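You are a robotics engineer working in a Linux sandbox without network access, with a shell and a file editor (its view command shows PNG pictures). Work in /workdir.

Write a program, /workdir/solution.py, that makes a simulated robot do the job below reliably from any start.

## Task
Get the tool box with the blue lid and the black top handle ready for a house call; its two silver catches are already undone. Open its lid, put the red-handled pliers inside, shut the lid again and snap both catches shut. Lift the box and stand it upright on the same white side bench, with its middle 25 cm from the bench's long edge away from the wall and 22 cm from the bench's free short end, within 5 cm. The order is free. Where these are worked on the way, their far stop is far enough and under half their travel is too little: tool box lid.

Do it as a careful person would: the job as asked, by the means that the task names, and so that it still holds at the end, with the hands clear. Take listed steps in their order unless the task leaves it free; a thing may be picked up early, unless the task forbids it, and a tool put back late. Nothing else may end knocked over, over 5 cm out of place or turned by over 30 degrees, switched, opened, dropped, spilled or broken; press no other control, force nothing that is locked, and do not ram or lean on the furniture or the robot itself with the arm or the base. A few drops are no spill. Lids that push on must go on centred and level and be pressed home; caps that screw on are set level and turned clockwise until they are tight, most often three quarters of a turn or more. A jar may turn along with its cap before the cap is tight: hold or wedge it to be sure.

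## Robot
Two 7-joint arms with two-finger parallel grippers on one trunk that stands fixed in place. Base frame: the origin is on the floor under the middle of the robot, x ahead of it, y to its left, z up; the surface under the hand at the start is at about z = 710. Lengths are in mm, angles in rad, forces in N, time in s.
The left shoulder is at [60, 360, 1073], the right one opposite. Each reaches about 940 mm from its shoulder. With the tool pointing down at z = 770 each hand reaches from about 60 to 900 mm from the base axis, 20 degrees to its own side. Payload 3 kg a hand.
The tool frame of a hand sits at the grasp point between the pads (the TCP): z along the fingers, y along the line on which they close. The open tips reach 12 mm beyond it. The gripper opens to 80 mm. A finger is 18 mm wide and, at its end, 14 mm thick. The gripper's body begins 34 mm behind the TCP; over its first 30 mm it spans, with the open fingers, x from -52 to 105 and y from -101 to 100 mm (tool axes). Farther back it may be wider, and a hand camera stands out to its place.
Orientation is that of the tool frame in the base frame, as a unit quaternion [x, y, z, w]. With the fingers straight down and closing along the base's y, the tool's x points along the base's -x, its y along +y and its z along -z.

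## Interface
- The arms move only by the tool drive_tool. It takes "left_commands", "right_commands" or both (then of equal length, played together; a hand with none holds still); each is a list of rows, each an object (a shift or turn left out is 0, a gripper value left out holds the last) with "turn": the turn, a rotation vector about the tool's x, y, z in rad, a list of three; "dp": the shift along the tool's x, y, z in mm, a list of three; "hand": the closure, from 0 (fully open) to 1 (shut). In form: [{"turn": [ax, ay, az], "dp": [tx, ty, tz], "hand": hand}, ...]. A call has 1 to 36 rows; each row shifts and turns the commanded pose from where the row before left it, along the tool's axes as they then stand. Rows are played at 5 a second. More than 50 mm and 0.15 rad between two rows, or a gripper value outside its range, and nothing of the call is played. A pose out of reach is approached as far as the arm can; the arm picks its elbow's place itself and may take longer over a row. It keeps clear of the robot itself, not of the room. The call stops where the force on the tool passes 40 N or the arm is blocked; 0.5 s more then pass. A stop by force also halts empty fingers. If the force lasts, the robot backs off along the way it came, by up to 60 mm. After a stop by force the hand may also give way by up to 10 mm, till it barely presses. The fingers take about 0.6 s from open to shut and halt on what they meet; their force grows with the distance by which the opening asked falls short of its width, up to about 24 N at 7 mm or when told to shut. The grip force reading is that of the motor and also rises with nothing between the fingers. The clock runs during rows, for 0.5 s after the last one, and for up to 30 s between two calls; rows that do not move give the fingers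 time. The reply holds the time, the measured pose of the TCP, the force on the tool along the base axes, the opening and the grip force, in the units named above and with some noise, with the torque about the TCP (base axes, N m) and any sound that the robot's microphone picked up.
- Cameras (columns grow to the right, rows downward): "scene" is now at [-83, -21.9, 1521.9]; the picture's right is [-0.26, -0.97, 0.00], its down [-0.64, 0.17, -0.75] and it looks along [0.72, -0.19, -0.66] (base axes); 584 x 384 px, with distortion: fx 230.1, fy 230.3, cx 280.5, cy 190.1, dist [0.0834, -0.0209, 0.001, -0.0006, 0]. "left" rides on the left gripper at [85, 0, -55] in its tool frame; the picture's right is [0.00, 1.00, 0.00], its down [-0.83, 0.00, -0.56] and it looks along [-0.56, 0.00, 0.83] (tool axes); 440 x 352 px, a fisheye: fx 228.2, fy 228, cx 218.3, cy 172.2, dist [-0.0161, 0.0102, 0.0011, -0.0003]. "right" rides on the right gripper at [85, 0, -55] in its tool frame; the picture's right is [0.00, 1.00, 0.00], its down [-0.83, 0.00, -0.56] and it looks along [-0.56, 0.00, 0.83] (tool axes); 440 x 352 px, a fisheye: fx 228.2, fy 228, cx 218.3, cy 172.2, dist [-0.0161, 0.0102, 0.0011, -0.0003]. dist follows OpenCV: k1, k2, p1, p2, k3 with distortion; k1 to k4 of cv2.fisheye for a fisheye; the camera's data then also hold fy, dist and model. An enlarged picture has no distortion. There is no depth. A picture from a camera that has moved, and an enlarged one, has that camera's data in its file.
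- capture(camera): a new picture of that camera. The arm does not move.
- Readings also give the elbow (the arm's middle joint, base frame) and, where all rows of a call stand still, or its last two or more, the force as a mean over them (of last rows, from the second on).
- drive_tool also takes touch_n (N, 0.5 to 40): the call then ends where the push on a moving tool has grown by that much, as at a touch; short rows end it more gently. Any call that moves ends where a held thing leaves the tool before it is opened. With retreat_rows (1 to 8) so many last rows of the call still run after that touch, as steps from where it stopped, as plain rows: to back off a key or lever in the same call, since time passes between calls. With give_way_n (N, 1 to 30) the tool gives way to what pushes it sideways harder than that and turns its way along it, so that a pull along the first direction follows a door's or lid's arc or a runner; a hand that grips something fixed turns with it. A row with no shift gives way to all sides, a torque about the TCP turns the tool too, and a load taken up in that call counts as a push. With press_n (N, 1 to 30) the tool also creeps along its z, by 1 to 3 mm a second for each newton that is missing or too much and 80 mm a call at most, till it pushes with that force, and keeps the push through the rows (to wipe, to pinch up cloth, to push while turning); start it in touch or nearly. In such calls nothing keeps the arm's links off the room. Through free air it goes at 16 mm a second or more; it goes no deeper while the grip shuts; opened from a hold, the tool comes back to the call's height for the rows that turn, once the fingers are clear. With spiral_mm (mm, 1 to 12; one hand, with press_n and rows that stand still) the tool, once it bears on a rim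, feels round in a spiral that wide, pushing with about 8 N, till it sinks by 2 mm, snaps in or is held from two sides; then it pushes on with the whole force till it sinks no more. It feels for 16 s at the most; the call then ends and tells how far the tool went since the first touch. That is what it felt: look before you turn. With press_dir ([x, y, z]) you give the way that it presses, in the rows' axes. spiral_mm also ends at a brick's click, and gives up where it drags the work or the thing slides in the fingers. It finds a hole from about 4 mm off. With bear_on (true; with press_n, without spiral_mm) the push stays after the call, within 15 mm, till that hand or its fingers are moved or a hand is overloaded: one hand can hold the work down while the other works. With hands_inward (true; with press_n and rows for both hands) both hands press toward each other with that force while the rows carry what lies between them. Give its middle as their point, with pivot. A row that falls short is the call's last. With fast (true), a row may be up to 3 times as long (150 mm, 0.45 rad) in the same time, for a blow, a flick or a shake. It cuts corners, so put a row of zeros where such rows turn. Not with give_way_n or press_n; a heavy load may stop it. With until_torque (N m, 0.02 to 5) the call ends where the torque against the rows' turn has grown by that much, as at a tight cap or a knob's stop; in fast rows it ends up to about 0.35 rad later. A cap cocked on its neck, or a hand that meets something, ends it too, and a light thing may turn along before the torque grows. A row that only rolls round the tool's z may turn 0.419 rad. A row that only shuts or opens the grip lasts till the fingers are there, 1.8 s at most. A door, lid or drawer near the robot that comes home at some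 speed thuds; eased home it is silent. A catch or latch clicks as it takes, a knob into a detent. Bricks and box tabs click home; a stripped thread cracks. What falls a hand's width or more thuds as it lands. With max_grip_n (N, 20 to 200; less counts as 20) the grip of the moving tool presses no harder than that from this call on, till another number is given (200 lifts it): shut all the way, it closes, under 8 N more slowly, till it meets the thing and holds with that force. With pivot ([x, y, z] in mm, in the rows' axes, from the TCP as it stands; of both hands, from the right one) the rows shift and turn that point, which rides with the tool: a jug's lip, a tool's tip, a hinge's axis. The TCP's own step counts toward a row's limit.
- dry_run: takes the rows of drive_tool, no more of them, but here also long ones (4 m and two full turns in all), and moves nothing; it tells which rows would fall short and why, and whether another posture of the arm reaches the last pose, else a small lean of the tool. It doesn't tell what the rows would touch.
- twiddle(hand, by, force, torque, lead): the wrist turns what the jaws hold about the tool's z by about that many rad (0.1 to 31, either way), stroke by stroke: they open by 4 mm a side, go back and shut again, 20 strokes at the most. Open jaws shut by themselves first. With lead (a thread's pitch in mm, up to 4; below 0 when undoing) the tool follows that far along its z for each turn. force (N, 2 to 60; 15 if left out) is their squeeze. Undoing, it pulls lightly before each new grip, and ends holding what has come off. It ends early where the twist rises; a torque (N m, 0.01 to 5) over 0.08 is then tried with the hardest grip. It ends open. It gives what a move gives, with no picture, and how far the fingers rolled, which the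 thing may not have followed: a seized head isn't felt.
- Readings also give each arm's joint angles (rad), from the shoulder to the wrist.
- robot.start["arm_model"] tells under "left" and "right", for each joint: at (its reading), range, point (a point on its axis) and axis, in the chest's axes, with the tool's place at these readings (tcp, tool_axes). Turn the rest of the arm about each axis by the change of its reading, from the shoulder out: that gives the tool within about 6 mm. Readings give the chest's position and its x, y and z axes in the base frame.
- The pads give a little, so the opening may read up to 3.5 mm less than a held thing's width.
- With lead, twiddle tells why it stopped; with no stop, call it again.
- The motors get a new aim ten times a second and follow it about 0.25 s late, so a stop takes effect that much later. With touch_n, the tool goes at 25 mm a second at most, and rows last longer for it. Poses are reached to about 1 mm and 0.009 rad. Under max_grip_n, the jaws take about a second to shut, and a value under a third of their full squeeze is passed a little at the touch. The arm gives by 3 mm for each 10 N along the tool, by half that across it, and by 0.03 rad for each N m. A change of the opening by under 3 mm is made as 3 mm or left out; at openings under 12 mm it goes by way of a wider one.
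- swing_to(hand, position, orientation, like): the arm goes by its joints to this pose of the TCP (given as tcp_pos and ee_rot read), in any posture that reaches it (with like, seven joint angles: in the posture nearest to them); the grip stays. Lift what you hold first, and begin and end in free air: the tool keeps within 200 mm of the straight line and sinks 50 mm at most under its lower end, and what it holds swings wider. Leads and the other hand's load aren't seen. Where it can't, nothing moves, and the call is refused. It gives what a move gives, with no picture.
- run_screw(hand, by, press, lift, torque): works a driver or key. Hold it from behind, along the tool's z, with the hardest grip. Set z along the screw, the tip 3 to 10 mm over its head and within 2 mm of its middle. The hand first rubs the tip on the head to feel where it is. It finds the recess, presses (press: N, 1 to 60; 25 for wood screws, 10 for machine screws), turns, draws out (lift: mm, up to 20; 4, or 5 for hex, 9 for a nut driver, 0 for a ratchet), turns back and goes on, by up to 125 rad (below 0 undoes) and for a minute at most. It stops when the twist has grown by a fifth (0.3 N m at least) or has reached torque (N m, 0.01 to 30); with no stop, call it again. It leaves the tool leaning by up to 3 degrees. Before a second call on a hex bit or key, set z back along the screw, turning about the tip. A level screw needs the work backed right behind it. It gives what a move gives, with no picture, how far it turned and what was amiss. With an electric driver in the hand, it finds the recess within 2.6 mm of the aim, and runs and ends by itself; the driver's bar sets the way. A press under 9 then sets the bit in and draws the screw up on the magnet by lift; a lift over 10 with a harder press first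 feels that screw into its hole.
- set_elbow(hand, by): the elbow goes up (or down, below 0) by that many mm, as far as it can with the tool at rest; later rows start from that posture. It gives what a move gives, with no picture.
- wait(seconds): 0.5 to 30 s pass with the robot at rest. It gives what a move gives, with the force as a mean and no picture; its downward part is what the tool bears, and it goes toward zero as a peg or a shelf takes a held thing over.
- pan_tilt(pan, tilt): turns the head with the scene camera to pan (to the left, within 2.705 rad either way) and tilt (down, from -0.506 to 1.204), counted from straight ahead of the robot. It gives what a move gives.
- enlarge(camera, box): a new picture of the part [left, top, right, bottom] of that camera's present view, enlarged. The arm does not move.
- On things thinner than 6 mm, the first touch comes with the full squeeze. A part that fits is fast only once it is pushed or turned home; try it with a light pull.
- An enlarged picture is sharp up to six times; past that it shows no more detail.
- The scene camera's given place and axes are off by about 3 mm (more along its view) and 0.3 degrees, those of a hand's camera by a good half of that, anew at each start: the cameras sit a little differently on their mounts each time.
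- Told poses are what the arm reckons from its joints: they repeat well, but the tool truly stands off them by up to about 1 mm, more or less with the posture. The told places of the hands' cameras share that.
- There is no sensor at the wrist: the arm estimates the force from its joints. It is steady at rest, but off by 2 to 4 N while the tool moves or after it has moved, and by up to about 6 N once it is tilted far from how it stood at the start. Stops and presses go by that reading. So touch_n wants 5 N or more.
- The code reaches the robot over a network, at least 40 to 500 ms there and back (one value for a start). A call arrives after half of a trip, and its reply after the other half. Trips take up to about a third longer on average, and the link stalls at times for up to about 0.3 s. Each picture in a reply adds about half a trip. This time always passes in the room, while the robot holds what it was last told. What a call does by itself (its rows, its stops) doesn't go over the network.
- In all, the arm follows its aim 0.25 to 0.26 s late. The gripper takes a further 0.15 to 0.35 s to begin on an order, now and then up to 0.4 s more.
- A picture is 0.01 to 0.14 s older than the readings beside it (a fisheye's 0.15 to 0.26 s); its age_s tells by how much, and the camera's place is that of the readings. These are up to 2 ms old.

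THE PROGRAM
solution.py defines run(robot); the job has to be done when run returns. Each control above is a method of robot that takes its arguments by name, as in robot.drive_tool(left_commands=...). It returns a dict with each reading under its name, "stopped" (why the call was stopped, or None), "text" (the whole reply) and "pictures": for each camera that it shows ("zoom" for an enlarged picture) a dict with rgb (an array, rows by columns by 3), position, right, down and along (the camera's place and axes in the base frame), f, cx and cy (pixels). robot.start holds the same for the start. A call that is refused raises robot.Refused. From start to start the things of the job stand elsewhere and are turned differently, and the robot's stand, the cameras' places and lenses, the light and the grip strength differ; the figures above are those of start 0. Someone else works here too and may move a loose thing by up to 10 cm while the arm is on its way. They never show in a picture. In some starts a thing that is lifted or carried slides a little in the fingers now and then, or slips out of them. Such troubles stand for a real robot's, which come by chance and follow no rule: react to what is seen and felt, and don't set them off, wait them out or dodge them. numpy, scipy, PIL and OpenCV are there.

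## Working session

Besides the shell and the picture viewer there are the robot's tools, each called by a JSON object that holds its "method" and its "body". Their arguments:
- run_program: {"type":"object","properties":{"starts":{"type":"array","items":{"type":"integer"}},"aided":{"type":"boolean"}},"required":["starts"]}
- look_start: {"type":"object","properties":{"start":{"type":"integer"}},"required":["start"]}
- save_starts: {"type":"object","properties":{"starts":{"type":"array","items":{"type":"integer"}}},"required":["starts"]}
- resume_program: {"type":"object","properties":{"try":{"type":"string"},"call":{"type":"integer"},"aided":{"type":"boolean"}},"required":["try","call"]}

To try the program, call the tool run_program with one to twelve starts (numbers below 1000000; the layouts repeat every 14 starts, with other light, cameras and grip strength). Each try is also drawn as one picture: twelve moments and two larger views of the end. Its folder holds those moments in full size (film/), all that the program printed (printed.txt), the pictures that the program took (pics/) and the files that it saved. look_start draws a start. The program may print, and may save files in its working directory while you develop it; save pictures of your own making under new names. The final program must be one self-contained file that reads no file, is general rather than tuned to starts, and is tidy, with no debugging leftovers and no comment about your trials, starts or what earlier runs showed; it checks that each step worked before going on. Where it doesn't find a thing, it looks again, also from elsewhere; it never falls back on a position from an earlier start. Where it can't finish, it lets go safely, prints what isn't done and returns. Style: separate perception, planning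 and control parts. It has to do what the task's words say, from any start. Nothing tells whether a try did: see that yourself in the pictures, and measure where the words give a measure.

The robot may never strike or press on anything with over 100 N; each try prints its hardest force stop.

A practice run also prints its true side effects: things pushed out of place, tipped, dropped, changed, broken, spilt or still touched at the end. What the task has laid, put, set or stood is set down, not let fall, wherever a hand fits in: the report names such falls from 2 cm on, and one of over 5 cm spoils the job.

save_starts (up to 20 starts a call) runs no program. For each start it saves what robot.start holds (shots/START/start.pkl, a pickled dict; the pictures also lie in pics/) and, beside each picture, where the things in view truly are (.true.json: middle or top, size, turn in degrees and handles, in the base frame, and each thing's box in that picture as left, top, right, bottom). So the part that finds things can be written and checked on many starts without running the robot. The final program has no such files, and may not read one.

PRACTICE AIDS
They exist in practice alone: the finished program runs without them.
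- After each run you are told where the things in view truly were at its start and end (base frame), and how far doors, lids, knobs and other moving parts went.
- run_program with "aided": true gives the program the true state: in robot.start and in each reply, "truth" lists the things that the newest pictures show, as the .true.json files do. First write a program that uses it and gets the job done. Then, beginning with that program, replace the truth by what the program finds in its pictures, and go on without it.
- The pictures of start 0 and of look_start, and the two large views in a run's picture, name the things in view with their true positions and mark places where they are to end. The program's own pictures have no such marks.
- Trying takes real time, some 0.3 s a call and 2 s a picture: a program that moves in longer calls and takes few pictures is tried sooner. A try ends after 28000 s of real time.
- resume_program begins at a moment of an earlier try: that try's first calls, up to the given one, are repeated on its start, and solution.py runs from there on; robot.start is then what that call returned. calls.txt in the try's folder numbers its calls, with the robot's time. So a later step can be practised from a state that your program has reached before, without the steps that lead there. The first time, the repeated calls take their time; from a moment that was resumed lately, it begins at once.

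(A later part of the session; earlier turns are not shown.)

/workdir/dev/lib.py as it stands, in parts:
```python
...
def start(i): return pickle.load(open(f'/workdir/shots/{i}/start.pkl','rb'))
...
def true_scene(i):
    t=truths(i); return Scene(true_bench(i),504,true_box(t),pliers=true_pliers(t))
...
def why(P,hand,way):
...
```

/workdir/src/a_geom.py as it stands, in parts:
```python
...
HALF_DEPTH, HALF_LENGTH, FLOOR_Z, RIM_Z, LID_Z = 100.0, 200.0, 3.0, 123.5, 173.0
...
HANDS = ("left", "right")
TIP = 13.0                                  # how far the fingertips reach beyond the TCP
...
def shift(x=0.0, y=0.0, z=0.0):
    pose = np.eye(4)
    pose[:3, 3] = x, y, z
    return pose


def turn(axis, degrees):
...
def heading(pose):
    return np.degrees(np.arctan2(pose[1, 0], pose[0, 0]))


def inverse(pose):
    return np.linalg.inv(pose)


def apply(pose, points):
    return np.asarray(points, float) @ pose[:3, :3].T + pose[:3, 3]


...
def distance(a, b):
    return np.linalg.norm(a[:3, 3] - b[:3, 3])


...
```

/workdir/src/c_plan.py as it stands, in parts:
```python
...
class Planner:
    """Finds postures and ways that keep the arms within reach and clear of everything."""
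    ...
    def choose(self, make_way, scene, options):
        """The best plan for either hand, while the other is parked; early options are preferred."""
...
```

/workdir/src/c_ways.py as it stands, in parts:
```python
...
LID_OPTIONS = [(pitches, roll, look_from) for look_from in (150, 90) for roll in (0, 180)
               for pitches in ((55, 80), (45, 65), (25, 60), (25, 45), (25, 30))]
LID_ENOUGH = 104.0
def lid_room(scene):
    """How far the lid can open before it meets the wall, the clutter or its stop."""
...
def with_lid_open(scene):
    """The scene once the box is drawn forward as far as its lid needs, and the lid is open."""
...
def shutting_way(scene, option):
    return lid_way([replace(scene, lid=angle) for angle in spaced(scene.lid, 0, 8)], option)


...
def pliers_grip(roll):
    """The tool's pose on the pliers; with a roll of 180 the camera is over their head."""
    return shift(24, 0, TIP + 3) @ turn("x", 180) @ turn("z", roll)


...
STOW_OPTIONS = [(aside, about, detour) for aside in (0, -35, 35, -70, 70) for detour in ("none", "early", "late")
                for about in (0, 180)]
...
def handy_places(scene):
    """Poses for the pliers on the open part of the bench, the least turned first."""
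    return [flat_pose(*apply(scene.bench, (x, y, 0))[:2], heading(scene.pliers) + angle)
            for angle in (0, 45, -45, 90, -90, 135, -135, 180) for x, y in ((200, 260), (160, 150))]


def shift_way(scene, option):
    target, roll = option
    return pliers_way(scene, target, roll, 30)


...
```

```bash
cd /workdir && cat src/c_ways.py src/d_ctrl.py
```

```text
# ------------------------------------------------------------------------------------------------
# Planning: the tool's ways
#
# A way is a list of (pose, scene): the place to look from, the grasp, the poses with the jaws shut,
# and the place to draw back to. Each kind has a list of options for the planner to choose from.
# ------------------------------------------------------------------------------------------------
def facing(pitch):
    """The tool pointing at the box's front and down by pitch, with the jaws level, camera below."""
    return turn("y", 90 - pitch) @ turn("x", 180)


def pinch(box, point, pitch, roll, corner=-1):
    """A pinch on a point of the box with one corner of the pads, about which the part can turn."""
    return box @ shift(*point) @ facing(pitch) @ shift(-6 * corner, 0, 3 - TIP) @ turn("z", roll)


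def with_ends(held, look_from, draw_back):
    """The way that comes to the first of the poses along the tool, and leaves the last one so."""
    (first, before), (last, after) = held[0], held[-1]
    return [(first @ shift(z=-look_from), replace(before, load=None)), *held,
            (last @ shift(z=-draw_back), replace(after, load=None))]


def spaced(begin, end, step):
    return np.linspace(begin, end, 1 + max(1, int(np.ceil(abs(end - begin) / step))))


# ---- The lid, held by the two ends of its tab
LID_OPTIONS = [(pitches, roll, look_from) for look_from in (150, 90) for roll in (0, 180)
               for pitches in ((55, 80), (45, 65), (25, 60), (25, 45), (25, 30))]
LID_ENOUGH = 104.0


def lid_room(scene):
    """How far the lid can open before it meets the wall, the clutter or its stop."""
    for angle in np.arange(LID_OPEN, 0, -1):
        points = np.vstack([corners(part) for _, part in box_parts(replace(scene, lid=angle))[1:5]])
        if (apply(inverse(scene.bench), points)[:, :2] < (scene.free_length, WALL_Y)).all():
            return angle
    return 0.0


def with_lid_open(scene):
    """The scene once the box is drawn forward as far as its lid needs, and the lid is open."""
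    for pull in range(0, 150, 5):
        moved = replace(scene, box=scene.box @ shift(pull))
        if lid_room(moved) >= LID_ENOUGH:
            return replace(moved, lid=lid_room(moved))
    raise Failed("there is no room for the lid to open")


def lid_way(scenes, option):
    (shut, wide), roll, look_from = option
    held = [(pinch(scene.box, apply(lid_pose(scene.lid), TAB - (1, 0, 0)),
                   shut + (wide - shut) * scene.lid / LID_OPEN, roll, -1 if shut > 30 else 1), scene)
            for scene in scenes]
    return with_ends(held, look_from, 70)


def opening_way(scene, option):
    end = with_lid_open(scene)
    pulled = [replace(scene, box=scene.box @ shift(pull)) for pull in np.arange(0, distance(scene.box, end.box) - 1, 15)]
    return lid_way(pulled + [replace(end, lid=angle) for angle in spaced(0, end.lid - 1, 8)], option)


def shutting_way(scene, option):
    return lid_way([replace(scene, lid=angle) for angle in spaced(scene.lid, 0, 8)], option)


# ---- The catches: swung up by their sides, then squeezed home against the lid's top
SWING_OPTIONS = [(pitch, roll, look_from) for look_from in (130, 80) for roll in (0, 180) for pitch in (50, 40, 62)]
SQUEEZE_OPTIONS = [(pitch, swivel, roll) for swivel in (0, -20, 20, -35, 35) for pitch in (35, 42)
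                   for roll in (90, -90)]
CATCH_UP = 5.0                              # where a catch begins to resist


def swing_way(side, scene, option):
    pitch, roll, look_from = option
    held = [(pinch(scene.box, apply(catch_pose(side, angle), (7.5, 0, 40)), pitch, roll),
             scene.with_catch(side, angle)) for angle in spaced(scene.catch(side), CATCH_UP, 10)]
    return with_ends(held, look_from, 70)


def squeeze_way(side, scene, option):
    """One finger under the catch's thumb piece and one on the lid, so that the box feels no push."""
    pitch, swivel, roll = option
    on_lid = np.array([111.5 - 0.62 * pitch, side * CATCH_PIVOT[1], LID_Z])
    thumb = apply(catch_pose(side, CATCH_UP), (22, 0, 40))
    across = np.array([-np.sin(np.radians(pitch)), 0, np.cos(np.radians(pitch))])
    middle = on_lid - across * ((on_lid - thumb) @ across / 2 - 1)
    pose = scene.box @ shift(*middle) @ facing(pitch) @ turn("x", swivel) @ turn("z", roll) @ shift(z=-TIP)
    return with_ends([(pose, scene)], 100, 70)


# ---- The pliers, held across their handles, where they balance
def pliers_grip(roll):
    """The tool's pose on the pliers; with a roll of 180 the camera is over their head."""
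    return shift(24, 0, TIP + 3) @ turn("x", 180) @ turn("z", roll)


def pliers_way(scene, target, roll, height, detours=()):
    """Takes the pliers to a target, through the detours, so high over the bench."""
    grip = pliers_grip(roll)
    loaded = replace(scene, load=inverse(grip))
    high = [flat_pose(*pose[:2, 3], heading(pose)) @ shift(z=height) for pose in (scene.pliers, *detours, target)]
    held = [(scene.pliers @ grip, scene)] + [(pose @ grip, loaded) for pose in (*high, target)]
    held[1] = (held[1][0], scene)
    return with_ends(held, 125, max(height, 125))


STOW_OPTIONS = [(aside, about, detour) for aside in (0, -35, 35, -70, 70) for detour in ("none", "early", "late")
                for about in (0, 180)]


def stowed_pose(scene, aside, about):
    """The pliers lie across the box, for only so does the hand fit in."""
    return scene.box @ shift(0, aside, FLOOR_Z) @ turn("z", about)


def stow_way(scene, option):
    aside, about, detour = option
    target = stowed_pose(scene, aside, about)
    x, y, _ = apply(inverse(scene.box), scene.pliers[:3, 3])
    clear_of_lid = apply(scene.box, (max(x / 2, 70), y, 0))
    turned = {"none": [], "early": [target], "late": [scene.pliers]}[detour]
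    return pliers_way(scene, target, 180, RIM_Z + 25,
                      [flat_pose(*clear_of_lid[:2], heading(pose)) for pose in turned])


def handy_places(scene):
    """Poses for the pliers on the open part of the bench, the least turned first."""
    return [flat_pose(*apply(scene.bench, (x, y, 0))[:2], heading(scene.pliers) + angle)
            for angle in (0, 45, -45, 90, -90, 135, -135, 180) for x, y in ((200, 260), (160, 150))]


def shift_way(scene, option):
    target, roll = option
    return pliers_way(scene, target, roll, 30)


# ---- The box, carried by its handle
CARRY_OPTIONS = [(squared, tilt, roll) for tilt in (0, 12, -12, 25, -25) for squared in (True, False)
                 for roll in (90, -90)]
CARRY_HEIGHT = 35.0
PLIERS_SHARE = 0.2                          # of the packed box's weight


def goal_pose(scene, squared):
    angle = heading(inverse(scene.bench) @ scene.box)
    return scene.bench @ shift(*GOAL) @ turn("z", 90 * round(angle / 90) if squared else angle)


def carry_way(aside, scene, option):
    """aside tells where the pliers lie in the box, so that the handle is taken over the balance."""
    squared, tilt, roll = option
    grip = shift(0, PLIERS_SHARE * aside, BAR_Z - 3) @ turn("x", 180 + tilt) @ turn("z", roll)
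    goal = goal_pose(scene, squared)
    boxes = densify([scene.box, raised(scene.box, CARRY_HEIGHT)], 20, 0.1)[:-1]
    boxes += densify([raised(scene.box, CARRY_HEIGHT), raised(goal, CARRY_HEIGHT)], 25, 0.1) + [goal]
    return with_ends([(box @ grip, replace(scene, box=box)) for box in boxes], 110, 90)


# ------------------------------------------------------------------------------------------------
# Control
# ------------------------------------------------------------------------------------------------
class Control:
    """Moves the robot and keeps its latest readings and the poses that it was told to hold."""

    def __init__(self, robot, planner):
        self.robot, self.planner = robot, planner
        self.reply = dict(robot.start)
        self.aim = {hand: self.tool(hand) for hand in HANDS}

    def note(self, reply):
        self.reply.update(reply)
        return reply

    def tool(self, hand):
        pose = shift(*self.reply[hand + "_tcp_pos"])
        pose[:3, :3] = Rotation.from_quat(self.reply[hand + "_ee_rot"]).as_matrix()
        return pose

    def joints(self, hand):
        return np.array(self.reply[hand + "_joint angles"])

    def force(self, hand):
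        return np.array(self.reply[hand + "_force"])

    def gap(self, hand):
        return self.reply[hand + "_finger_gap"]

    def picture(self, camera):
        return View(self.note(self.robot.capture(camera=camera))["pictures"][camera])

    def enlarged(self, camera, frame):
        return View(self.note(self.robot.enlarge(camera=camera, box=frame))["pictures"]["zoom"])

    def aim_head(self, point):
        x, y, z = np.asarray(point) - self.robot.start["pictures"]["scene"]["position"]
        self.note(self.robot.pan_tilt(pan=float(np.arctan2(y, x)), tilt=float(np.arctan2(-z, np.hypot(x, y)))))

    def grip(self, hand, gap):
        rows = [{"hand": float(np.clip(1 - gap / FULL_GAP, 0, 1))}, {}, {}]
        self.note(self.robot.drive_tool(**{hand + "_commands": rows}))
        return self.gap(hand)

    def move(self, hand, poses, speed=150.0, **options):
        """Drives the tool through poses, at mm/s. Tells whether it got to the end."""
        dense = densify([self.aim[hand]] + list(poses), speed / 5, 0.1)
        for first in range(0, len(dense) - 1, 36):
            part = dense[first:first + 37]
            rows = [{"dp": (inverse(a) @ b)[:3, 3].tolist(), "turn": rotation_between(a, b).tolist()}
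                    for a, b in zip(part, part[1:])]
            reply = self.note(self.robot.drive_tool(**{hand + "_commands": rows}, **options))
            if reply["stopped"] or "out of reach" in reply["text"]:
                self.aim = {each: self.tool(each) if each == hand or each in (reply["stopped"] or "") else aim
                            for each, aim in self.aim.items()}
                return False
            self.aim[hand] = part[-1]
        return True

    def swing(self, hand, posture, scene):
        """Takes the arm through free air into a posture."""
        arm = self.planner.arms[hand]
        stops = self.planner.swing(hand, self.joints(hand), posture, scene, self.joints(other_hand(hand)))
        if stops is None:
            raise Failed(f"no free way for the {hand} arm")
        for stop in stops:
            begin = self.joints(hand)
            count = int(np.ceil(np.abs((stop - begin) * (1, 1, 1, 1, 0.6, 0.6, 0.4)).max() / 0.7))
            for q in np.linspace(begin, stop, count + 1)[1:]:
                pose = arm.forward(q)[0][0]
                try:
                    reply = self.note(self.robot.swing_to(
                        hand=hand, position=pose[:3, 3].tolist(), like=q.tolist(),
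                        orientation=Rotation.from_matrix(pose[:3, :3]).as_quat().tolist()))
                except self.robot.Refused as refusal:
                    raise Failed(f"the {hand} arm can't swing there: {refusal}")
                self.aim[hand] = self.tool(hand) if reply["stopped"] else pose
                if reply["stopped"]:
                    raise Failed(f"the {hand} arm was stopped: {reply['stopped']}")
```

```bash
cd /workdir && cat dev/lib.py dev/dbg.py dev/mont.py tmp/t7.py
```

```text
import json,pickle,sys,os,glob
_src=''.join(open('/workdir/'+f).read() for f in ['src/a_geom.py','src/b_perc.py','src/c_plan.py','src/c_ways.py','src/d_ctrl.py','dev/dbg.py'] if os.path.exists('/workdir/'+f))
exec(_src)
def start(i): return pickle.load(open(f'/workdir/shots/{i}/start.pkl','rb'))
def truths(i): return {k['name']:k for k in json.load(open(f'/workdir/shots/{i}/pics/000_scene.true.json'))['things']}
def true_scene(i):
    t=truths(i); return Scene(true_bench(i),504,true_box(t),pliers=true_pliers(t))
from PIL import Image
def err(a,b):
    if b is None: return '       none        '
    r=inverse(a)@b; return f"{r[0,3]:6.1f}{r[1,3]:6.1f}{heading(r):7.1f}"
def overlay(v,sc,colours=("blue","dark"),k=3,reach=4):
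    im=cv2.resize(v.rgb.astype(np.uint8),None,fx=k,fy=k,interpolation=cv2.INTER_CUBIC)
    o,l,n,a,b=outline_samples(v,sc,colours); px=v.project(part_points(box_parts(sc),o,l))
    off,f=find_edges(v,px,n,a,b,reach)
    for p,q,ff,aa in zip(px,px+n*off[:,None],f,a):
        cv2.circle(im,tuple(np.round((p+.5)*k-.5).astype(int)),1,(255,255,0) if ff else (255,0,0),-1)
        if ff: cv2.circle(im,tuple(np.round((q+.5)*k-.5).astype(int)),1,(0,255,0),-1)
    return im
def show(ims,cols=3,out='/workdir/tmp/v.png'):
    w=max(i.shape[1] for i in ims);h=max(i.shape[0] for i in ims); cols=min(cols,len(ims))
    W=Image.new('RGB',(w*cols,h*((len(ims)+cols-1)//cols)))
    for k,i in enumerate(ims): W.paste(Image.fromarray(i),(w*(k%cols),h*(k//cols)))
    W.save(out)
def why(P,hand,way):
    arm=P.arms[hand]; q=P.postures_at(hand,way[0][0]); other=P.parked[other_hand(hand)]
    if not len(q): return 'no posture'
    for k,((a,_),(b,sc)) in enumerate(zip(way[:1]+way,way)):
        for pose in densify([a,b],35,.15)[1:]:
            m,arr=arm.solve(q,pose,4); good=arr&(np.abs(m-q).max(1)<.5)
            M=np.column_stack([arm.slack(m),*P.gaps(hand,m,sc,other)]); ok=good&(M>(0.06,12,2)).all(1)
            if not ok.any():
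                j=np.argmax(good*1000+np.min(M/(0.06,12,2),axis=1))
                c,r=arm.spheres(m[j]); g=gap_to_blocks(c,box_blocks(sc))-r; w=gap_to_blocks(c,room_blocks(sc))-r
                return f'seg {k}/{len(way)} arrived {good[j]} M {M[j].round(2).tolist()} box sph {g.argmin()}:{g.min():.0f} room sph {w[0,1:].argmin()+1}:{w[0,1:].min():.0f} q {m[j]} at {apply(inverse(sc.box),pose[:3,3])}'
            q=m[ok]
    return 'ok'

# ---- dev only
import pickle, time
np.set_printoptions(precision=1, suppress=True, linewidth=170)
def true_things(reply): return {k['name']:k for k in reply.get('truth',[])}
def true_box(t):
    l=np.array(t['left tool box catch']['pivot']); r=np.array(t['right tool box catch']['pivot'])
    d=r-l; yaw=np.degrees(np.arctan2(d[1],d[0]))-90
    c=(l+r)/2
    return flat_pose(c[0],c[1],yaw)@shift(-106)
def state(c):
    t=true_things(c.reply); s=''
    for n,k in (('tool box lid','lid'),('left tool box catch','cL'),('right tool box catch','cR')):
        if n in t: s+=f" {k} {t[n]['now']}"
    for n in ('tool box',):
        if n in t: s+=f" box {t[n]['centre']} {t[n]['yaw']} {t[n]['tilt']}"
    return s
def say(c,h,tag='',frame=np.eye(4)):
    L=c.reply
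    extra=[l for l in L['text'].split('\n') if not l.startswith(('left_','right_','chest','head','time_s','pictures')) and 'joints allow' not in l]
    print(f"[{L['time_s']:.1f}] {h[0]} {tag} {(inverse(frame)@c.tool(h))[:3,3]} F {c.force(h)@frame[:3,:3]} gap {c.gap(h)}{state(c)} {extra or ''}")
BENCHES={0:(100,250),1:(-50,300),2:(50,250),3:(150,250),4:(50,250),5:(100,200),6:(100,250),7:(150,250),8:(100,250),9:(100,250),10:(100,250),11:(100,250),12:(50,250),13:(100,300)}
def true_bench(i):
    s,t=BENCHES[i%14]; return flat_pose((s+t)/2**.5,(s-t)/2**.5,-45)
def facing(pitch): 
    return turn('y',90-pitch)@turn('x',180)

class Exp:
    def __init__(s,robot,i,B=None):
        s.P=Planner(robot.start if 'arm_model' in robot.start else pickle.load(open('/workdir/shots/0/start.pkl','rb'))); s.c=Control(robot,s.P)
        s.sc=Scene(true_bench(i),504,true_box(true_things(robot.start)) if B is None else B)
    def plan(s,h,ways,other=None):
        pl=[s.P.follow(h,[(p,s.sc) for p in w],other,option=o) for o,w in ways]
        pl=[p for p in pl if p]
        return min(pl,key=lambda p:p.cost) if pl else None
    def begin(s,h,poses):
        pl=s.plan(h,[(0,poses)],s.c.joints(other_hand(h))); s.c.swing(h,pl.postures[0],s.sc)
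    def park(s,h): s.begin(h,[shift(330,450 if h=='left' else -450,1200)@turn('y',180)])
def true_pliers(t):
    p=t['pliers']; c=np.array(p['centre']); d=np.array(p['handles'][0])-c
    y=p['yaw']
    if np.cos(np.radians(y))*d[0]+np.sin(np.radians(y))*d[1]<0: y+=180
    return flat_pose(c[0],c[1],y)@shift(-3,-7.3)
def which(robot):
    import json
    b=true_things(robot.start)['tool box']['centre']
    d=[np.hypot(*(np.array([k for k in json.load(open(f'/workdir/shots/{i}/pics/000_scene.true.json'))['things'] if k['name']=='tool box'][0]['centre'])-b)[:2]) for i in range(14)]
    return int(np.argmin(d))
import sys
from PIL import Image
def mont(files,out,cols=3,scale=1.0):
    ims=[Image.open(f).convert('RGB') for f in files]
    if scale!=1: ims=[i.resize((int(i.width*scale),int(i.height*scale)),Image.LANCZOS) for i in ims]
    w=max(i.width for i in ims);h=max(i.height for i in ims)
    cols=min(cols,len(ims))
    W=Image.new('RGB',(w*cols,h*((len(ims)+cols-1)//cols)))
    for k,i in enumerate(ims): W.paste(i,(w*(k%cols),h*(k//cols)))
    W.save(out)
if __name__=='__main__':
    mont(sys.argv[3:],'/workdir/tmp/v.png',int(sys.argv[1]),float(sys.argv[2]))
exec(open('/workdir/dev/lib.py').read())
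from functools import partial
P=Planner(start(0)); print(P.parked)
def f(p): return 'NONE' if p is None else f"{p.hand[0]}{p.cost:.1f}{str(p.option).replace(' ','')}"
for i in range(14):
    t0=time.time(); s=true_scene(i); o=with_lid_open(s); c=replace(o,lid=0); up=replace(c,catches=(5,5))
    print(i,f'room {lid_room(s)} pull {distance(s.box,o.box):.0f}',f(P.choose(opening_way,s,LID_OPTIONS)),f(P.choose(shutting_way,o,LID_OPTIONS)),'| stow',f(P.choose(stow_way,o,STOW_OPTIONS)),'|',
      *[f(P.choose(partial(swing_way,k),c,SWING_OPTIONS)) for k in SIDES],'|',*[f(P.choose(partial(squeeze_way,k),up,SQUEEZE_OPTIONS)) for k in SIDES],'|',f(P.choose(partial(carry_way,0),up,CARRY_OPTIONS)),f'{time.time()-t0:.0f}s')
```

View /workdir/start0/pics/000_scene.png

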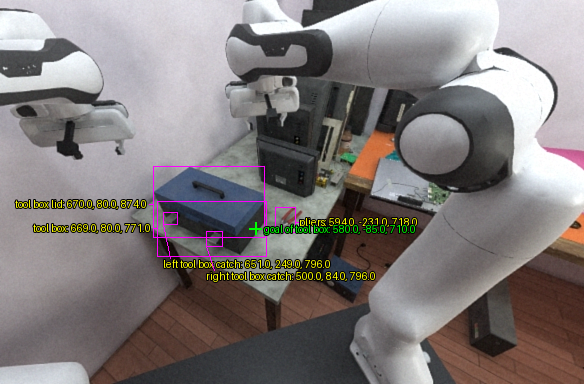

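```bash
cd /workdir && cat dev/x4.py dev/x5.py; ls runs; cat runs/021_start1/printed.txt | tail -30; ls runs/021_start1
```

```text
class View:
    def __init__(s,p): s.p=p
def which(robot):
    b=true_things(robot.start)['tool box']['centre']
    import json
    d=[np.hypot(*(np.array([k for k in json.load(open(f'/workdir/shots/{i}/pics/000_scene.true.json'))['things'] if k['name']=='tool box'][0]['centre'])-b)[:2]) for i in range(14)]
    return int(np.argmin(d))
def run(robot):
    E=Exp(robot,which(robot)); c=E.c; sc=E.sc; B=sc.box
    for h in HANDS: E.park(h)
    corner=shift(9,0,-13)
    for side in (1,-1):
        y=112*side
        def at(t,p=50): 
            q=apply(catch_pose(side,t),(7.5,0,40)); return B@shift(q[0]-4,q[1],q[2])@facing(p)@corner
        way=[at(90)@shift(z=-50),at(90)]+[at(t) for t in (80,70,60,50,40,30,20,10,4)]
        sc.catches=(0,0)
        pls=[E.plan(h,[(0,way)],c.joints(other_hand(h))) for h in HANDS]
        pl=min([p for p in pls if p],key=lambda p:p.cost); h=pl.hand
        c.swing(h,pl.postures[0],sc); c.grip(h,55); c.move(h,[at(90)],60); c.grip(h,0); c.move(h,way[2:],40)
        c.grip(h,80); c.move(h,[at(10)@shift(z=-80)])
        def sq(p,roll,back=0):
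            u=np.array([-np.sin(np.radians(p)),0,np.cos(np.radians(p))])
            U=np.array([90,y,173.]); C=np.array([131.4,y,130]); gap=(U-C)@u
            return B@shift(*(U-u*(gap/2-1)))@facing(p)@turn('z',roll)@shift(z=-13-back)
        pl=E.plan(h,[(o,[sq(*o,back=60),sq(*o)]) for o in ((35,90),(35,-90))],c.joints(other_hand(h)))
        c.swing(h,pl.postures[0],sc); c.move(h,[sq(*pl.option)],60)
        for g in (61,57.5,0):
            c.grip(h,g); print(g,c.reply[h+'_gripper_force'],c.gap(h),c.force(h)@B[:3,:3],state(c)[9:26],'click' in c.reply['text'])
        c.grip(h,80); c.move(h,[sq(*pl.option,back=80)])
        E.park(h)
class View:
    def __init__(s,p): s.p=p
def run(robot):
    E=Exp(robot,which(robot)); c=E.c; sc=E.sc; B=sc.box
    for h in HANDS: E.park(h)
    P=true_pliers(true_things(robot.start)); h='right'
    def save(n,p): pickle.dump((p,true_things(c.reply),c.tool(h)),open(n+'.pkl','wb'))
    top=P@shift(z=260)@turn('x',180)@turn('y',34)@shift(-85,0,55)
    E.begin(h,[top]); save('top',c.picture(h).p); save('topz',c.enlarged(h,[130,84,306,260]).p)
    for x,roll in ((-20,0),(-32,0),(22,180),(35,180)):
        G=lambda z: P@shift(x,0,z)@turn('x',180)@turn('z',roll)
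        E.begin(h,[G(130),G(15)]); c.grip(h,65); save(f'above{x}',c.picture(h).p)
        c.move(h,[G(30)]); 
        if x==-20: c.move(h,[G(8)],10,touch_n=6); say(c,h,'bench',P); c.move(h,[G(25)])
        c.move(h,[G(16)],50); c.note(robot.wait(seconds=1)); f0=c.force(h)
        c.grip(h,0); say(c,h,'grip',P)
        c.move(h,[G(70)],80); c.note(robot.wait(seconds=1)); print('w',c.force(h)-f0,c.reply[h+'_torque'],c.gap(h),true_things(c.reply).get('pliers'))
        save(f'held{x}',c.picture(h).p); 
        c.move(h,[G(16)],50); c.grip(h,65); c.move(h,[G(130)]); c.picture(h)
        P=true_pliers(true_things(c.reply))
002_start1
003_start0
004_start0
005_start0
006_start0
007_start2
008_start0
009_start0
010_start0
011_start0
012_start0
013_start0
014_start0
015_start0
016_start0
017_start112
017_start14
017_start28
017_start42
017_start56
017_start70
017_start84
017_start98
018_start1
021_start1
picscat: runs/021_start1/printed.txt: No such file or directory
```

```bash
cd /workdir && cat tmp/t3.py; echo ------; cat tmp/t8.py; echo -----; tail -20 runs/018_start1/printed.txt; ls runs/018_start1; head -30 runs/018_start1/calls.txt; python3 - <<'E'
import pickle
s=pickle.load(open('shots/0/start.pkl','rb'))
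print(s.keys()); print(s['text'][:1500] if 'text' in s else '')
print({k:v for k,v in s['pictures']['left'].items() if k!='rgb'})
E
```

```text
exec(open('/workdir/dev/lib.py').read())
find_pliers.last=None; ims=[]
for i in range(54):
    st=start(i); T=true_scene(i); pic=st['pictures']['scene']; v=View(pic,white_balance(pic)); t0=time.time()
    box,lid=guess_box(v,[0],range(0,180,5)); g=box; box=turned_to_catches(v,box); t1=time.time()
    sc=fit_box(v,Scene(None,0,box),8); t2=time.time()
    if sc is None: 
        print('fail',fit_box.last); sc=Scene(None,0,box)
    if len(ims)<4 and i in (0,1,3,11):
        u,w=v.project(box[:3,3]+(0,0,90)).astype(int); ims.append(overlay(v,sc,k=5)[(w-65)*5:(w+65)*5,(u-85)*5:(u+85)*5])
    bench=find_bench(v,sc.box); t3=time.time()
    sc=replace(sc,bench=bench); sc.free_length=find_free_length(v,sc)
    sp=red_spots(v,sc)
    print(i,'g',err(T.box,box),'fit',err(T.box,sc.box),f'{fit_box.last[1]:.2f} fc {front_contrast(v,sc.box):.1f}','bench',err(T.bench,bench),sc.free_length,[apply(inverse(T.pliers),q)[:2].round() for q in sp])
show(ims,2)
------
exec(open('/workdir/dev/lib.py').read())
P=Planner(start(0)); print(P.arms['left'].low,P.arms['left'].high,P.arms['right'].low,P.arms['right'].high)
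for i in (12,):
    s=true_scene(i)
    for h in ['left']:
        for pit in ((55,80),(45,65),(45,45),(35,45),(25,45),(10,30),(10,10)):
          for roll in (0,180):
            op=(pit,roll,150); print(i,h,op,why(P,h,opening_way(s,op)), '||', why(P,h,shutting_way(with_lid_open(s),op))[:40])
-----
[22.1] r bench [-20.2  -0.5  12.5] F [ 0.8 -1.2  1.8] gap 65.0 lid -0.0 cL 90.0 cR 90.0 box [822.0, 73.0, 771.0] -45.0 0 ["stopped in row 11 (right hand): the force on the tool changed by as much as was asked; the commanded pose now lies on the row's line, as far along as the tool got"]
[28.2] r grip [-19.7   0.2  15.9] F [1.1 2.3 1.1] gap 44.2 lid -0.0 cL 90.0 cR 90.0 box [822.0, 73.0, 771.0] -45.0 0 
w [-1.8  3.3 -4.6] [-0.05, 0.03, 0.05] 42.8 {'name': 'pliers', 'centre': [468.0, -87.0, 763.0], 'size': [173.0, 40.0, 16.0], 'yaw': 48.0, 'tilt': 36, 'foot_top_z': [706.0, 821.0], 'handles': [[441.0, -106.0, 740.0]]}
[50.4] r grip [-32.    0.2  16.2] F [-0.8 -0.2  0.6] gap 33.5 lid -0.0 cL 90.0 cR 90.0 box [822.0, 73.0, 771.0] -45.0 0 
w [-1.1  0.1 -3.6] [-0.03, 0.02, -0.03] 32.5 {'name': 'pliers', 'centre': [470.0, -96.0, 759.0], 'size': [173.0, 40.0, 16.0], 'yaw': 45.0, 'tilt': 31, 'foot_top_z': [706.0, 811.0], 'handles': [[440.0, -115.0, 738.0]]}
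[77.0] r grip [21.7 -0.1 15.8] F [-0.8  1.2 -0.5] gap 54.0 lid -0.0 cL 90.0 cR 90.0 box [822.0, 73.0, 771.0] -45.0 0 
w [ 0.3 -1.5 -1.7] [0.05, 0.1, 0.21] 54.0 {'name': 'pliers', 'centre': [472.0, -101.0, 772.0], 'size': [173.0, 40.0, 16.0], 'yaw': 53.0, 'tilt': 1, 'foot_top_z': [763.0, 781.0], 'handles': [[442.0, -128.0, 771.0]]}
[98.9] r grip [35.6  0.3 15.7] F [-0.2  0.4  1.2] gap 55.5 lid -0.0 cL 90.0 cR 90.0 box [822.0, 73.0, 771.0] -45.0 0 
w [ 0.2  1.2 -4.1] [-0.01, 0.16, -0.04] 55.2 {'name': 'pliers', 'centre': [477.0, -101.0, 771.0], 'size': [173.0, 40.0, 16.0], 'yaw': 57.0, 'tilt': 0, 'foot_top_z': [763.0, 780.0], 'handles': [[449.0, -131.0, 771.0]]}
above-20.pkl
above-32.pkl
above22.pkl
above35.pkl
calls.txt
film
film.png
held-20.pkl
held-32.pkl
held22.pkl
held35.pkl
pics
printed.txt
solution.py
top.pkl
topz.pkl
1 1.8 s swing_to
2 3.9 s swing_to
3 6.5 s swing_to
4 8.6 s swing_to
5 11.2 s swing_to
6 11.6 s capture
7 12.2 s enlarge
8 14.8 s swing_to
9 16.8 s drive_tool
10 17.2 s capture
11 19.1 s drive_tool
12 22.1 s drive_tool
13 23.2 s drive_tool
14 24.4 s drive_tool
15 26.3 s wait
16 28.2 s drive_tool
17 30.1 s drive_tool
18 32.0 s wait
19 32.4 s capture
20 35.4 s drive_tool
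21 37.4 s drive_tool
22 39.1 s drive_tool
23 39.5 s capture
24 40.9 s swing_to
25 42.4 s drive_tool
26 42.8 s capture
27 44.8 s drive_tool
28 46.1 s drive_tool
29 48.0 s wait
30 50.4 s drive_tool
dict_keys(['stopped', 'text', 'time_s', 'left_tcp_pos', 'left_ee_rot', 'left_force', 'left_torque', 'left_finger_gap', 'left_gripper_force', 'left_joint angles', 'left_elbow', 'right_tcp_pos', 'right_ee_rot', 'right_force', 'right_torque', 'right_finger_gap', 'right_gripper_force', 'right_joint angles', 'right_elbow', 'chest position', 'chest axes', 'head pan, tilt', 'pictures', 'arm_model'])
time_s: 0.0
left_tcp_pos: [545.4, 291.8, 1187.5]
left_ee_rot: [0.001, 1.0, 0.0, -0.001]
left_force: [0.0, 0.0, 0.0]
left_torque: [0.0, 0.0, 0.0]
left_finger_gap: 79.9
left_gripper_force: 0.1
left_joint angles: [0.056, -0.227, 0.075, 2.021, 0.017, 1.349, 0.124]
left_elbow: [68.9, 352.9, 1398.9]
right_tcp_pos: [573.2, -151.3, 1204.8]
right_ee_rot: [0.0, 1.0, 0.0, 0.0]
right_force: [0.0, 0.0, 0.0]
right_torque: [0.0, 0.0, 0.0]
right_finger_gap: 79.9
right_gripper_force: 0.0
right_joint angles: [0.295, -0.028, 0.089, 1.758, 0.003, 1.412, 0.384]
right_elbow: [127.9, -332.1, 1390.9]
chest position: [0.1, 0.1, 1073.0]
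chest axes: [[1.0, 0.0, 0.0], [0.0, 1.0, 0.0], [0.0, 0.0, 1.0]]
head pan, tilt: [-0.264, 0.728]
{'position': array([ 460.4,  292.2, 1243.6]), 'right': array([ 0.0021,  1.    , -0.0013]), 'down': array([ 0.8282, -0.0011,  0.5604]), 'along': array([ 0.5604, -0.0023, -0.8282]), 'f': 228.2, 'cx': 218.3, 'cy': 172.2, 'fy': 228.0, 'dist': array([-0.0161,  0.0102,  0.0011, -0.0003]), 'model': 'fisheye', 'age_s': 0.206}
```

```bash
cd /workdir && cat shots/1/pics/000_scene.true.json | python3 -c "
import json,sys
d=json.load(sys.stdin)
for k,v in d.items():
    if k=='things':
        for t in v: print(t)
    else: print(k,v)
"; python3 dev/mont.py 4 0.8 $(for i in 1 3 8 11 12 0 7 10; do echo shots/$i/pics/000_scene.png; done)
```

```text
time_s 0.0
{'name': 'tool box lid', 'centre': [823.0, 73.0, 874.0], 'handles': [[746.0, -3.0, 837.0]], 'moves': 'turns', 'axis': [-0.71, 0.71, 0.0], 'pivot': [897.0, 148.0, 834.0], 'now': -0.0, 'shut_open': [0.0, 105.0], 'box': [138, 136, 247, 214]}
{'name': 'pliers', 'centre': [463.0, -81.0, 718.0], 'size': [173.0, 40.0, 16.0], 'yaw': 52.0, 'tilt': 1, 'foot_top_z': [708.0, 727.0], 'handles': [[432.0, -108.0, 717.0]], 'box': [233, 245, 278, 259]}
{'name': 'tool box', 'centre': [822.0, 73.0, 771.0], 'size': [400.0, 209.0, 123.0], 'yaw': -45.0, 'tilt': 0, 'foot_top_z': [710.0, 833.0], 'box': [143, 157, 249, 235]}
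{'name': 'left tool box catch', 'centre': [653.0, 62.0, 796.0], 'handles': [[643.0, 52.0, 788.0]], 'moves': 'turns', 'axis': [0.71, -0.71, 0.0], 'pivot': [672.0, 81.0, 802.0], 'now': 90.0, 'shut_open': [0.0, 90.0], 'box': [199, 201, 214, 214]}
{'name': 'right tool box catch', 'centre': [811.0, -96.0, 796.0], 'handles': [[801.0, -107.0, 788.0]], 'moves': 'turns', 'axis': [0.71, -0.71, 0.0], 'pivot': [830.0, -78.0, 802.0], 'now': 90.0, 'shut_open': [0.0, 90.0], 'box': [235, 171, 247, 181]}
{'name': 'white side bench', 'top': [530.0, -177.0, 710.0], 'size': [520.0, 320.0], 'yaw': -135.0, 'box': [146, 113, 409, 331]}
```

View /workdir/tmp/v.png

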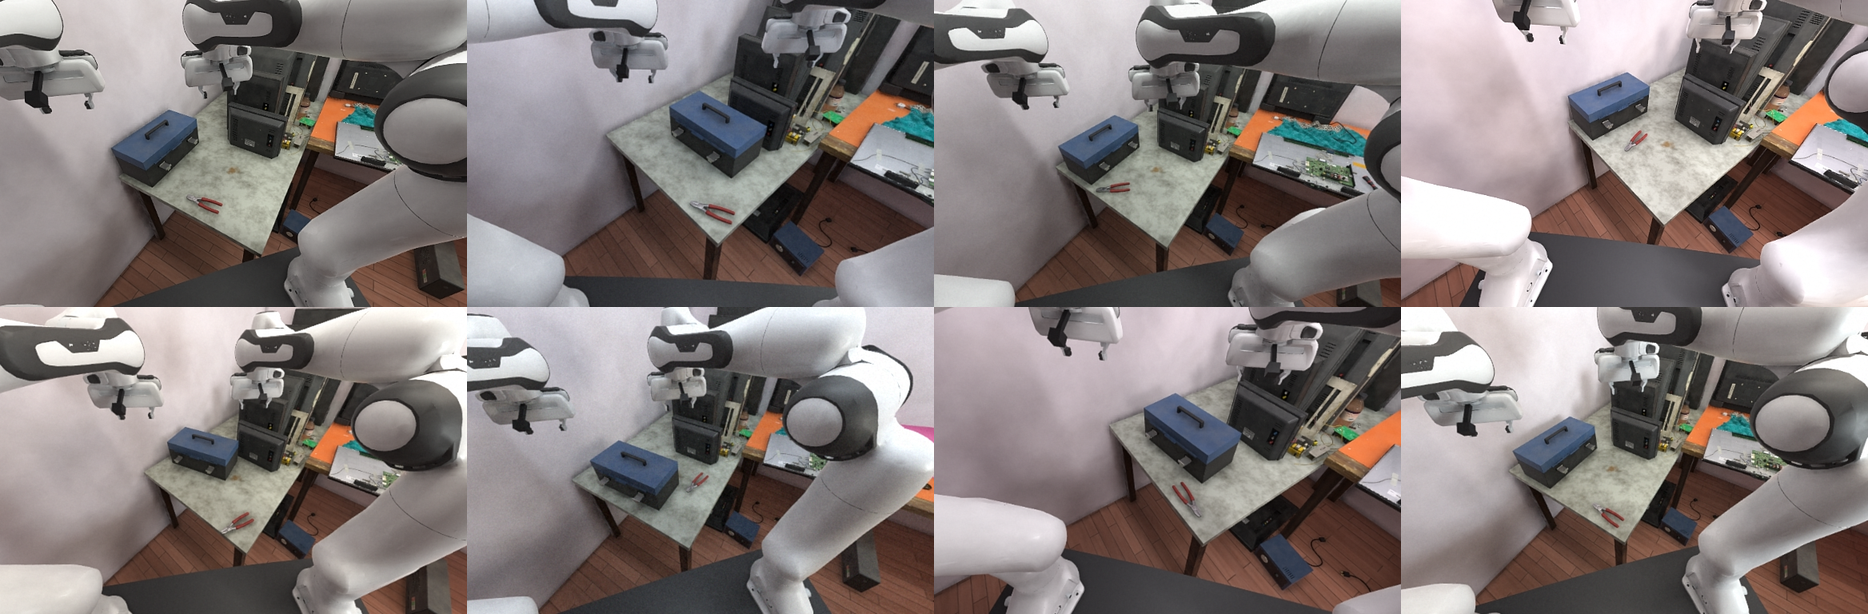

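```bash
cd /workdir && python3 - <<'E'
import re
p='src/c_ways.py'; s=open(p).read()
s=s.replace("""for pitches in ((55, 80), (45, 65), (25, 60), (25, 45), (25, 30))]""","""for pitches in ((55, 80), (45, 65), (25, 60), (45, 45), (25, 45), (25, 30))]""")
s=s.replace('''def pliers_grip(roll):
    """The tool's pose on the pliers; with a roll of 180 the camera is over their head."""
    return shift(24, 0, TIP + 3) @ turn("x", 180) @ turn("z", roll)


def pliers_way(scene, target, roll, height, detours=()):
    """Takes the pliers to a target, through the detours, so high over the bench."""
    grip = pliers_grip(roll)
''','''def pliers_grip(along, roll):
    """The tool's pose on the pliers; with a roll of 180 the camera is over their head."""
    return shift(along, 0, TIP + 3) @ turn("x", 180) @ turn("z", roll)


def pliers_way(scene, target, grip, height, detours=()):
    """Takes the pliers to a target, through the detours, so high over the bench."""
''')
s=s.replace("return pliers_way(scene, target, 180, RIM_Z + 25,","return pliers_way(scene, target, pliers_grip(24, 180), RIM_Z + 25,")
s=s.replace('''    target, roll = option
    return pliers_way(scene, target, roll, 30)
''','''    target, along, roll = option
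    return pliers_way(scene, target, pliers_grip(along, roll), 18)


def shift_options(planner, scene):
    """Options for shift_way that leave the pliers where they can be stowed once the lid is open."""
    for place in handy_places(scene):
        plan = planner.choose(stow_way, replace(with_lid_open(scene), pliers=place), STOW_OPTIONS[:6])
        if plan and plan.cost < 4:
            yield from itertools.product([place], (24, 38), (180, 0))
''')
s=s.replace('''    """The scene once the box is drawn forward as far as its lid needs, and the lid is open."""
''','''    """The scene once the box is drawn forward as far as its lid needs, and the lid is open."""
    if scene.lid > LID_STAYS:
        return scene
''')
s=s.replace("LID_ENOUGH = 104.0\n","LID_STAYS, LID_ENOUGH = 90.0, 104.0\n")
open(p,'w').write(s)
E
cat > tmp/t7.py <<'E'
exec(open('/workdir/dev/lib.py').read())
from functools import partial
P=Planner(start(0))
def f(p): return 'NONE' if p is None else f"{p.hand[0]}{p.cost:.1f}{str(p.option).replace(' ','')}"
for i in range(14):
    t0=time.time(); s=true_scene(i); o=with_lid_open(s); c=replace(o,lid=0); up=replace(c,catches=(5,5))
    st=P.choose(stow_way,o,STOW_OPTIONS); x=''
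    if st is None or st.cost>4:
        p=P.choose(shift_way,s,shift_options(P,s))
        x='shift NONE' if p is None else f'shift {p.hand[0]}{p.cost:.1f} {apply(inverse(s.bench),p.option[0][:3,3])[:2]} {heading(inverse(s.pliers)@p.option[0]):.0f} {p.option[1:]} -> '+f(P.choose(stow_way,replace(o,pliers=p.option[0]),STOW_OPTIONS))
    print(i,f'room {lid_room(s)} pull {distance(s.box,o.box):.0f}',f(P.choose(opening_way,s,LID_OPTIONS)),f(P.choose(shutting_way,o,LID_OPTIONS)),'| stow',f(st),x,f'{time.time()-t0:.0f}s')
E
python3 tmp/t7.py
```

```text
0 room 105.0 pull 0 l0.9((45,65),0,150) l0.2((45,65),0,150) | stow NONE shift r1.7 [160. 150.] -45 (24, 0) -> l2.5(0,180,'none') 14s
1 room 25.0 pull 85 l1.1((25,30),180,150) l1.1((25,30),180,150) | stow l1.7(-35,180,'none')  11s
2 room 105.0 pull 0 l0.5((55,80),180,150) l0.5((45,65),180,150) | stow l1.5(0,180,'none')  6s
3 room 74.0 pull 55 r0.9((25,30),180,150) r0.9((25,30),180,150) | stow l1.7(0,0,'none')  8s
4 room 105.0 pull 0 l0.5((45,45),180,150) l0.6((45,45),180,150) | stow l1.7(0,0,'none')  7s
5 room 105.0 pull 0 l0.9((55,80),0,90) l0.1((45,65),0,150) | stow r3.4(70,0,'early')  6s
6 room 104.0 pull 0 r1.0((25,30),180,150) r0.9((25,30),180,150) | stow l1.9(0,0,'none')  9s
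7 room 105.0 pull 0 l0.7((45,45),0,150) l0.5((45,45),0,150) | stow NONE shift NONE 7s
8 room 99.0 pull 10 l2.5((25,30),180,150) l2.8((25,30),180,150) | stow NONE shift l0.3 [160. 150.] 0 (38, 180) -> l1.7(-35,0,'none') 12s
9 room 105.0 pull 0 l0.5((45,45),0,150) l0.3((45,45),0,150) | stow r2.4(70,0,'late')  6s
10 room 105.0 pull 0 l1.5((25,30),180,150) l1.6((25,30),180,150) | stow l1.8(-35,0,'none')  9s
11 room 58.0 pull 65 l2.2((25,30),180,150) l2.6((25,30),180,150) | stow NONE shift NONE 24s
12 room 65.0 pull 55 l2.8((45,45),0,150) NONE | stow l1.7(0,0,'none')  8s
13 room 105.0 pull 0 l0.7((45,45),180,150) l0.7((45,45),180,150) | stow l1.7(0,180,'none')  7s
```

```bash
cd /workdir && cat > tmp/t8.py <<'E'
exec(open('/workdir/dev/lib.py').read())
P=Planner(start(0))
for i in (7,11):
    s=true_scene(i); print(i,'box',apply(inverse(s.bench),s.box[:3,3]),heading(inverse(s.bench)@s.box),'pliers',apply(inverse(s.bench),s.pliers[:3,3]),heading(inverse(s.bench)@s.pliers),'in box',apply(inverse(s.box),s.pliers[:3,3]),heading(inverse(s.box)@s.pliers))
    ops=list(shift_options(P,s)); print(len(ops))
    for op in ops[:4]:
        for h in HANDS: print(h,op[1:],why(P,h,shift_way(s,op)))
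s=true_scene(12)
for op in LID_OPTIONS[:12]: print(op,why(P,'left',shutting_way(with_lid_open(s),op)))
for i in range(14):
    s=true_scene(i); print(i,'box',apply(inverse(s.bench),s.box[:3,3])[:2],round(heading(inverse(s.bench)@s.box)),'pliers',apply(inverse(s.bench),s.pliers[:3,3])[:2],round(heading(inverse(s.bench)@s.pliers)),'in box',apply(inverse(s.box),s.pliers[:3,3])[:2],round(heading(inverse(s.box)@s.pliers)))
E
python3 tmp/t8.py
```

```text
7 box [242.1 415.    0. ] -173.45961417180342 pliers [ 63.8 170.1   0. ] 83.99999999999999 in box [205. 223.   0.] -102.5403858281966
4
left (24, 180) seg 1/6 arrived True M [0.71, 38.85, 0.58] box sph 26:1 room sph 4:39 q [ 1.5  0.6 -0.8  2.2  0.7  0.6  0.9] at [199.8 199.6 109.8]
right (24, 180) seg 1/6 arrived True M [0.81, 23.21, 0.58] box sph 26:1 room sph 3:23 q [ 1.6  0.7 -0.8  2.1  0.8  0.7 -0.5] at [199.8 199.6 109.8]
left (24, 0) seg 1/6 arrived True M [0.71, 35.51, 0.58] box sph 29:1 room sph 4:36 q [ 1.5  0.6 -0.8  2.2  0.8  0.6 -2.3] at [199.8 199.6 109.8]
right (24, 0) seg 1/6 arrived True M [0.11, 38.55, 0.58] box sph 29:1 room sph 3:39 q [ 1.5  0.6 -0.7  2.2  0.7  0.6 -3.5] at [199.8 199.6 109.8]
left (38, 180) seg 1/6 arrived True M [0.72, 46.14, -4.72] box sph 26:-5 room sph 4:46 q [ 1.5  0.6 -0.8  2.2  0.7  0.6  0.9] at [196.8 185.9 109.8]
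right (38, 180) seg 1/6 arrived True M [0.86, 28.4, -4.73] box sph 26:-5 room sph 3:28 q [ 1.6  0.7 -0.8  2.1  0.8  0.7 -0.5] at [196.8 185.9 109.8]
left (38, 0) seg 1/6 arrived True M [0.72, 43.74, -4.72] box sph 29:-5 room sph 4:44 q [ 1.5  0.6 -0.8  2.2  0.7  0.6 -2.3] at [196.8 185.9 109.8]
right (38, 0) seg 1/6 arrived True M [0.11, 42.93, -4.73] box sph 29:-5 room sph 3:43 q [ 1.5  0.6 -0.7  2.1  0.7  0.7 -3.5] at [196.8 185.9 109.8]
11 box [230.1 667.1   0. ] -90.0 pliers [198.6 415.5   0. ] 13.999999999999975 in box [251.7 -31.6   0. ] 103.99999999999999
0
((55, 80), 0, 150) no posture
((45, 65), 0, 150) no posture
((25, 60), 0, 150) no posture
((45, 45), 0, 150) seg 1/16 arrived True M [0.04, 88.73, 38.05] box sph 16:38 room sph 26:91 q [ 0.4  1.1  0.1  0.6 -0.   0.6 -0.2] at [-145.6    0.   332.7]
((25, 45), 0, 150) seg 1/16 arrived False M [-0.03, 92.45, 41.45] box sph 16:41 room sph 26:91 q [ 0.3  1.2  0.3  0.6 -0.3  0.6 -0.1] at [-154.1    0.   341.1]
((25, 30), 0, 150) seg 14/16 arrived True M [0.04, 76.96, 37.19] box sph 16:37 room sph 32:62 q [ 1.   0.7 -0.6  2.1  2.8  0.7 -2.6] at [117.5   0.  137.2]
((55, 80), 180, 150) no posture
((45, 65), 180, 150) no posture
((25, 60), 180, 150) no posture
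((45, 45), 180, 150) seg 1/16 arrived True M [0.04, 72.12, 38.05] box sph 18:38 room sph 34:57 q [ 0.4  1.2  0.1  0.6 -0.   0.6 -3.3] at [-145.6    0.   332.7]
((25, 45), 180, 150) seg 1/16 arrived False M [0.24, 83.71, 49.07] box sph 18:49 room sph 34:69 q [ 0.3  1.   0.2  0.8 -0.1  0.5 -3.3] at [-154.1    0.   341.1]
((25, 30), 180, 150) seg 12/16 arrived True M [0.02, 88.53, 37.58] box sph 18:38 room sph 5:130 q [-0.8  1.2  1.2  2.  -2.8  0.4 -1.4] at [108.2   0.  195.8]
0 box [171.6 430.1] -178 pliers [329.3 149.9] -9 in box [-146.   286.4] 169
1 box [230.3 688.1] -90 pliers [ 77.1 322.2] -83 in box [ 366.4 -152.1] 7
2 box [172.1 520.9] -90 pliers [174.9  67.7] -60 in box [453.2   4.2] 30
3 box [348.8 358.3] -179 pliers [ 72.3 109.1] -65 in box [279.6 245.7] 114
4 box [230.9 516.1] -103 pliers [149.4 284.2] -141 in box [244.2 -27.5] -38
5 box [130.6 545.6] -167 pliers [363.2 197.5] 64 in box [-148.6  391.4] -129
6 box [295.5 421. ] -179 pliers [161.2  68.2] -171 in box [139.8 350.7] 8
7 box [242.1 415. ] -173 pliers [ 63.8 170.1] 84 in box [205. 223.] -103
8 box [230.1 610.9] -90 pliers [ 77.2 396.9] -45 in box [ 214.5 -152.3] 45
9 box [215.8 492.2] 169 pliers [228.   99.9] 121 in box [-85.1 383.2] -48
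10 box [230.1 587.9] -90 pliers [ 66.1 148.9] -94 in box [ 439.1 -164.1] -4
11 box [230.1 667.1] -90 pliers [198.6 415.5] 14 in box [251.7 -31.6] 104
12 box [314.7 547.4] -166 pliers [ 75.5 111.1] -21 in box [336.7 366.3] 145
13 box [166.6 521. ] -78 pliers [227.4 119.4] 75 in box [405.6 -22.6] 153
```

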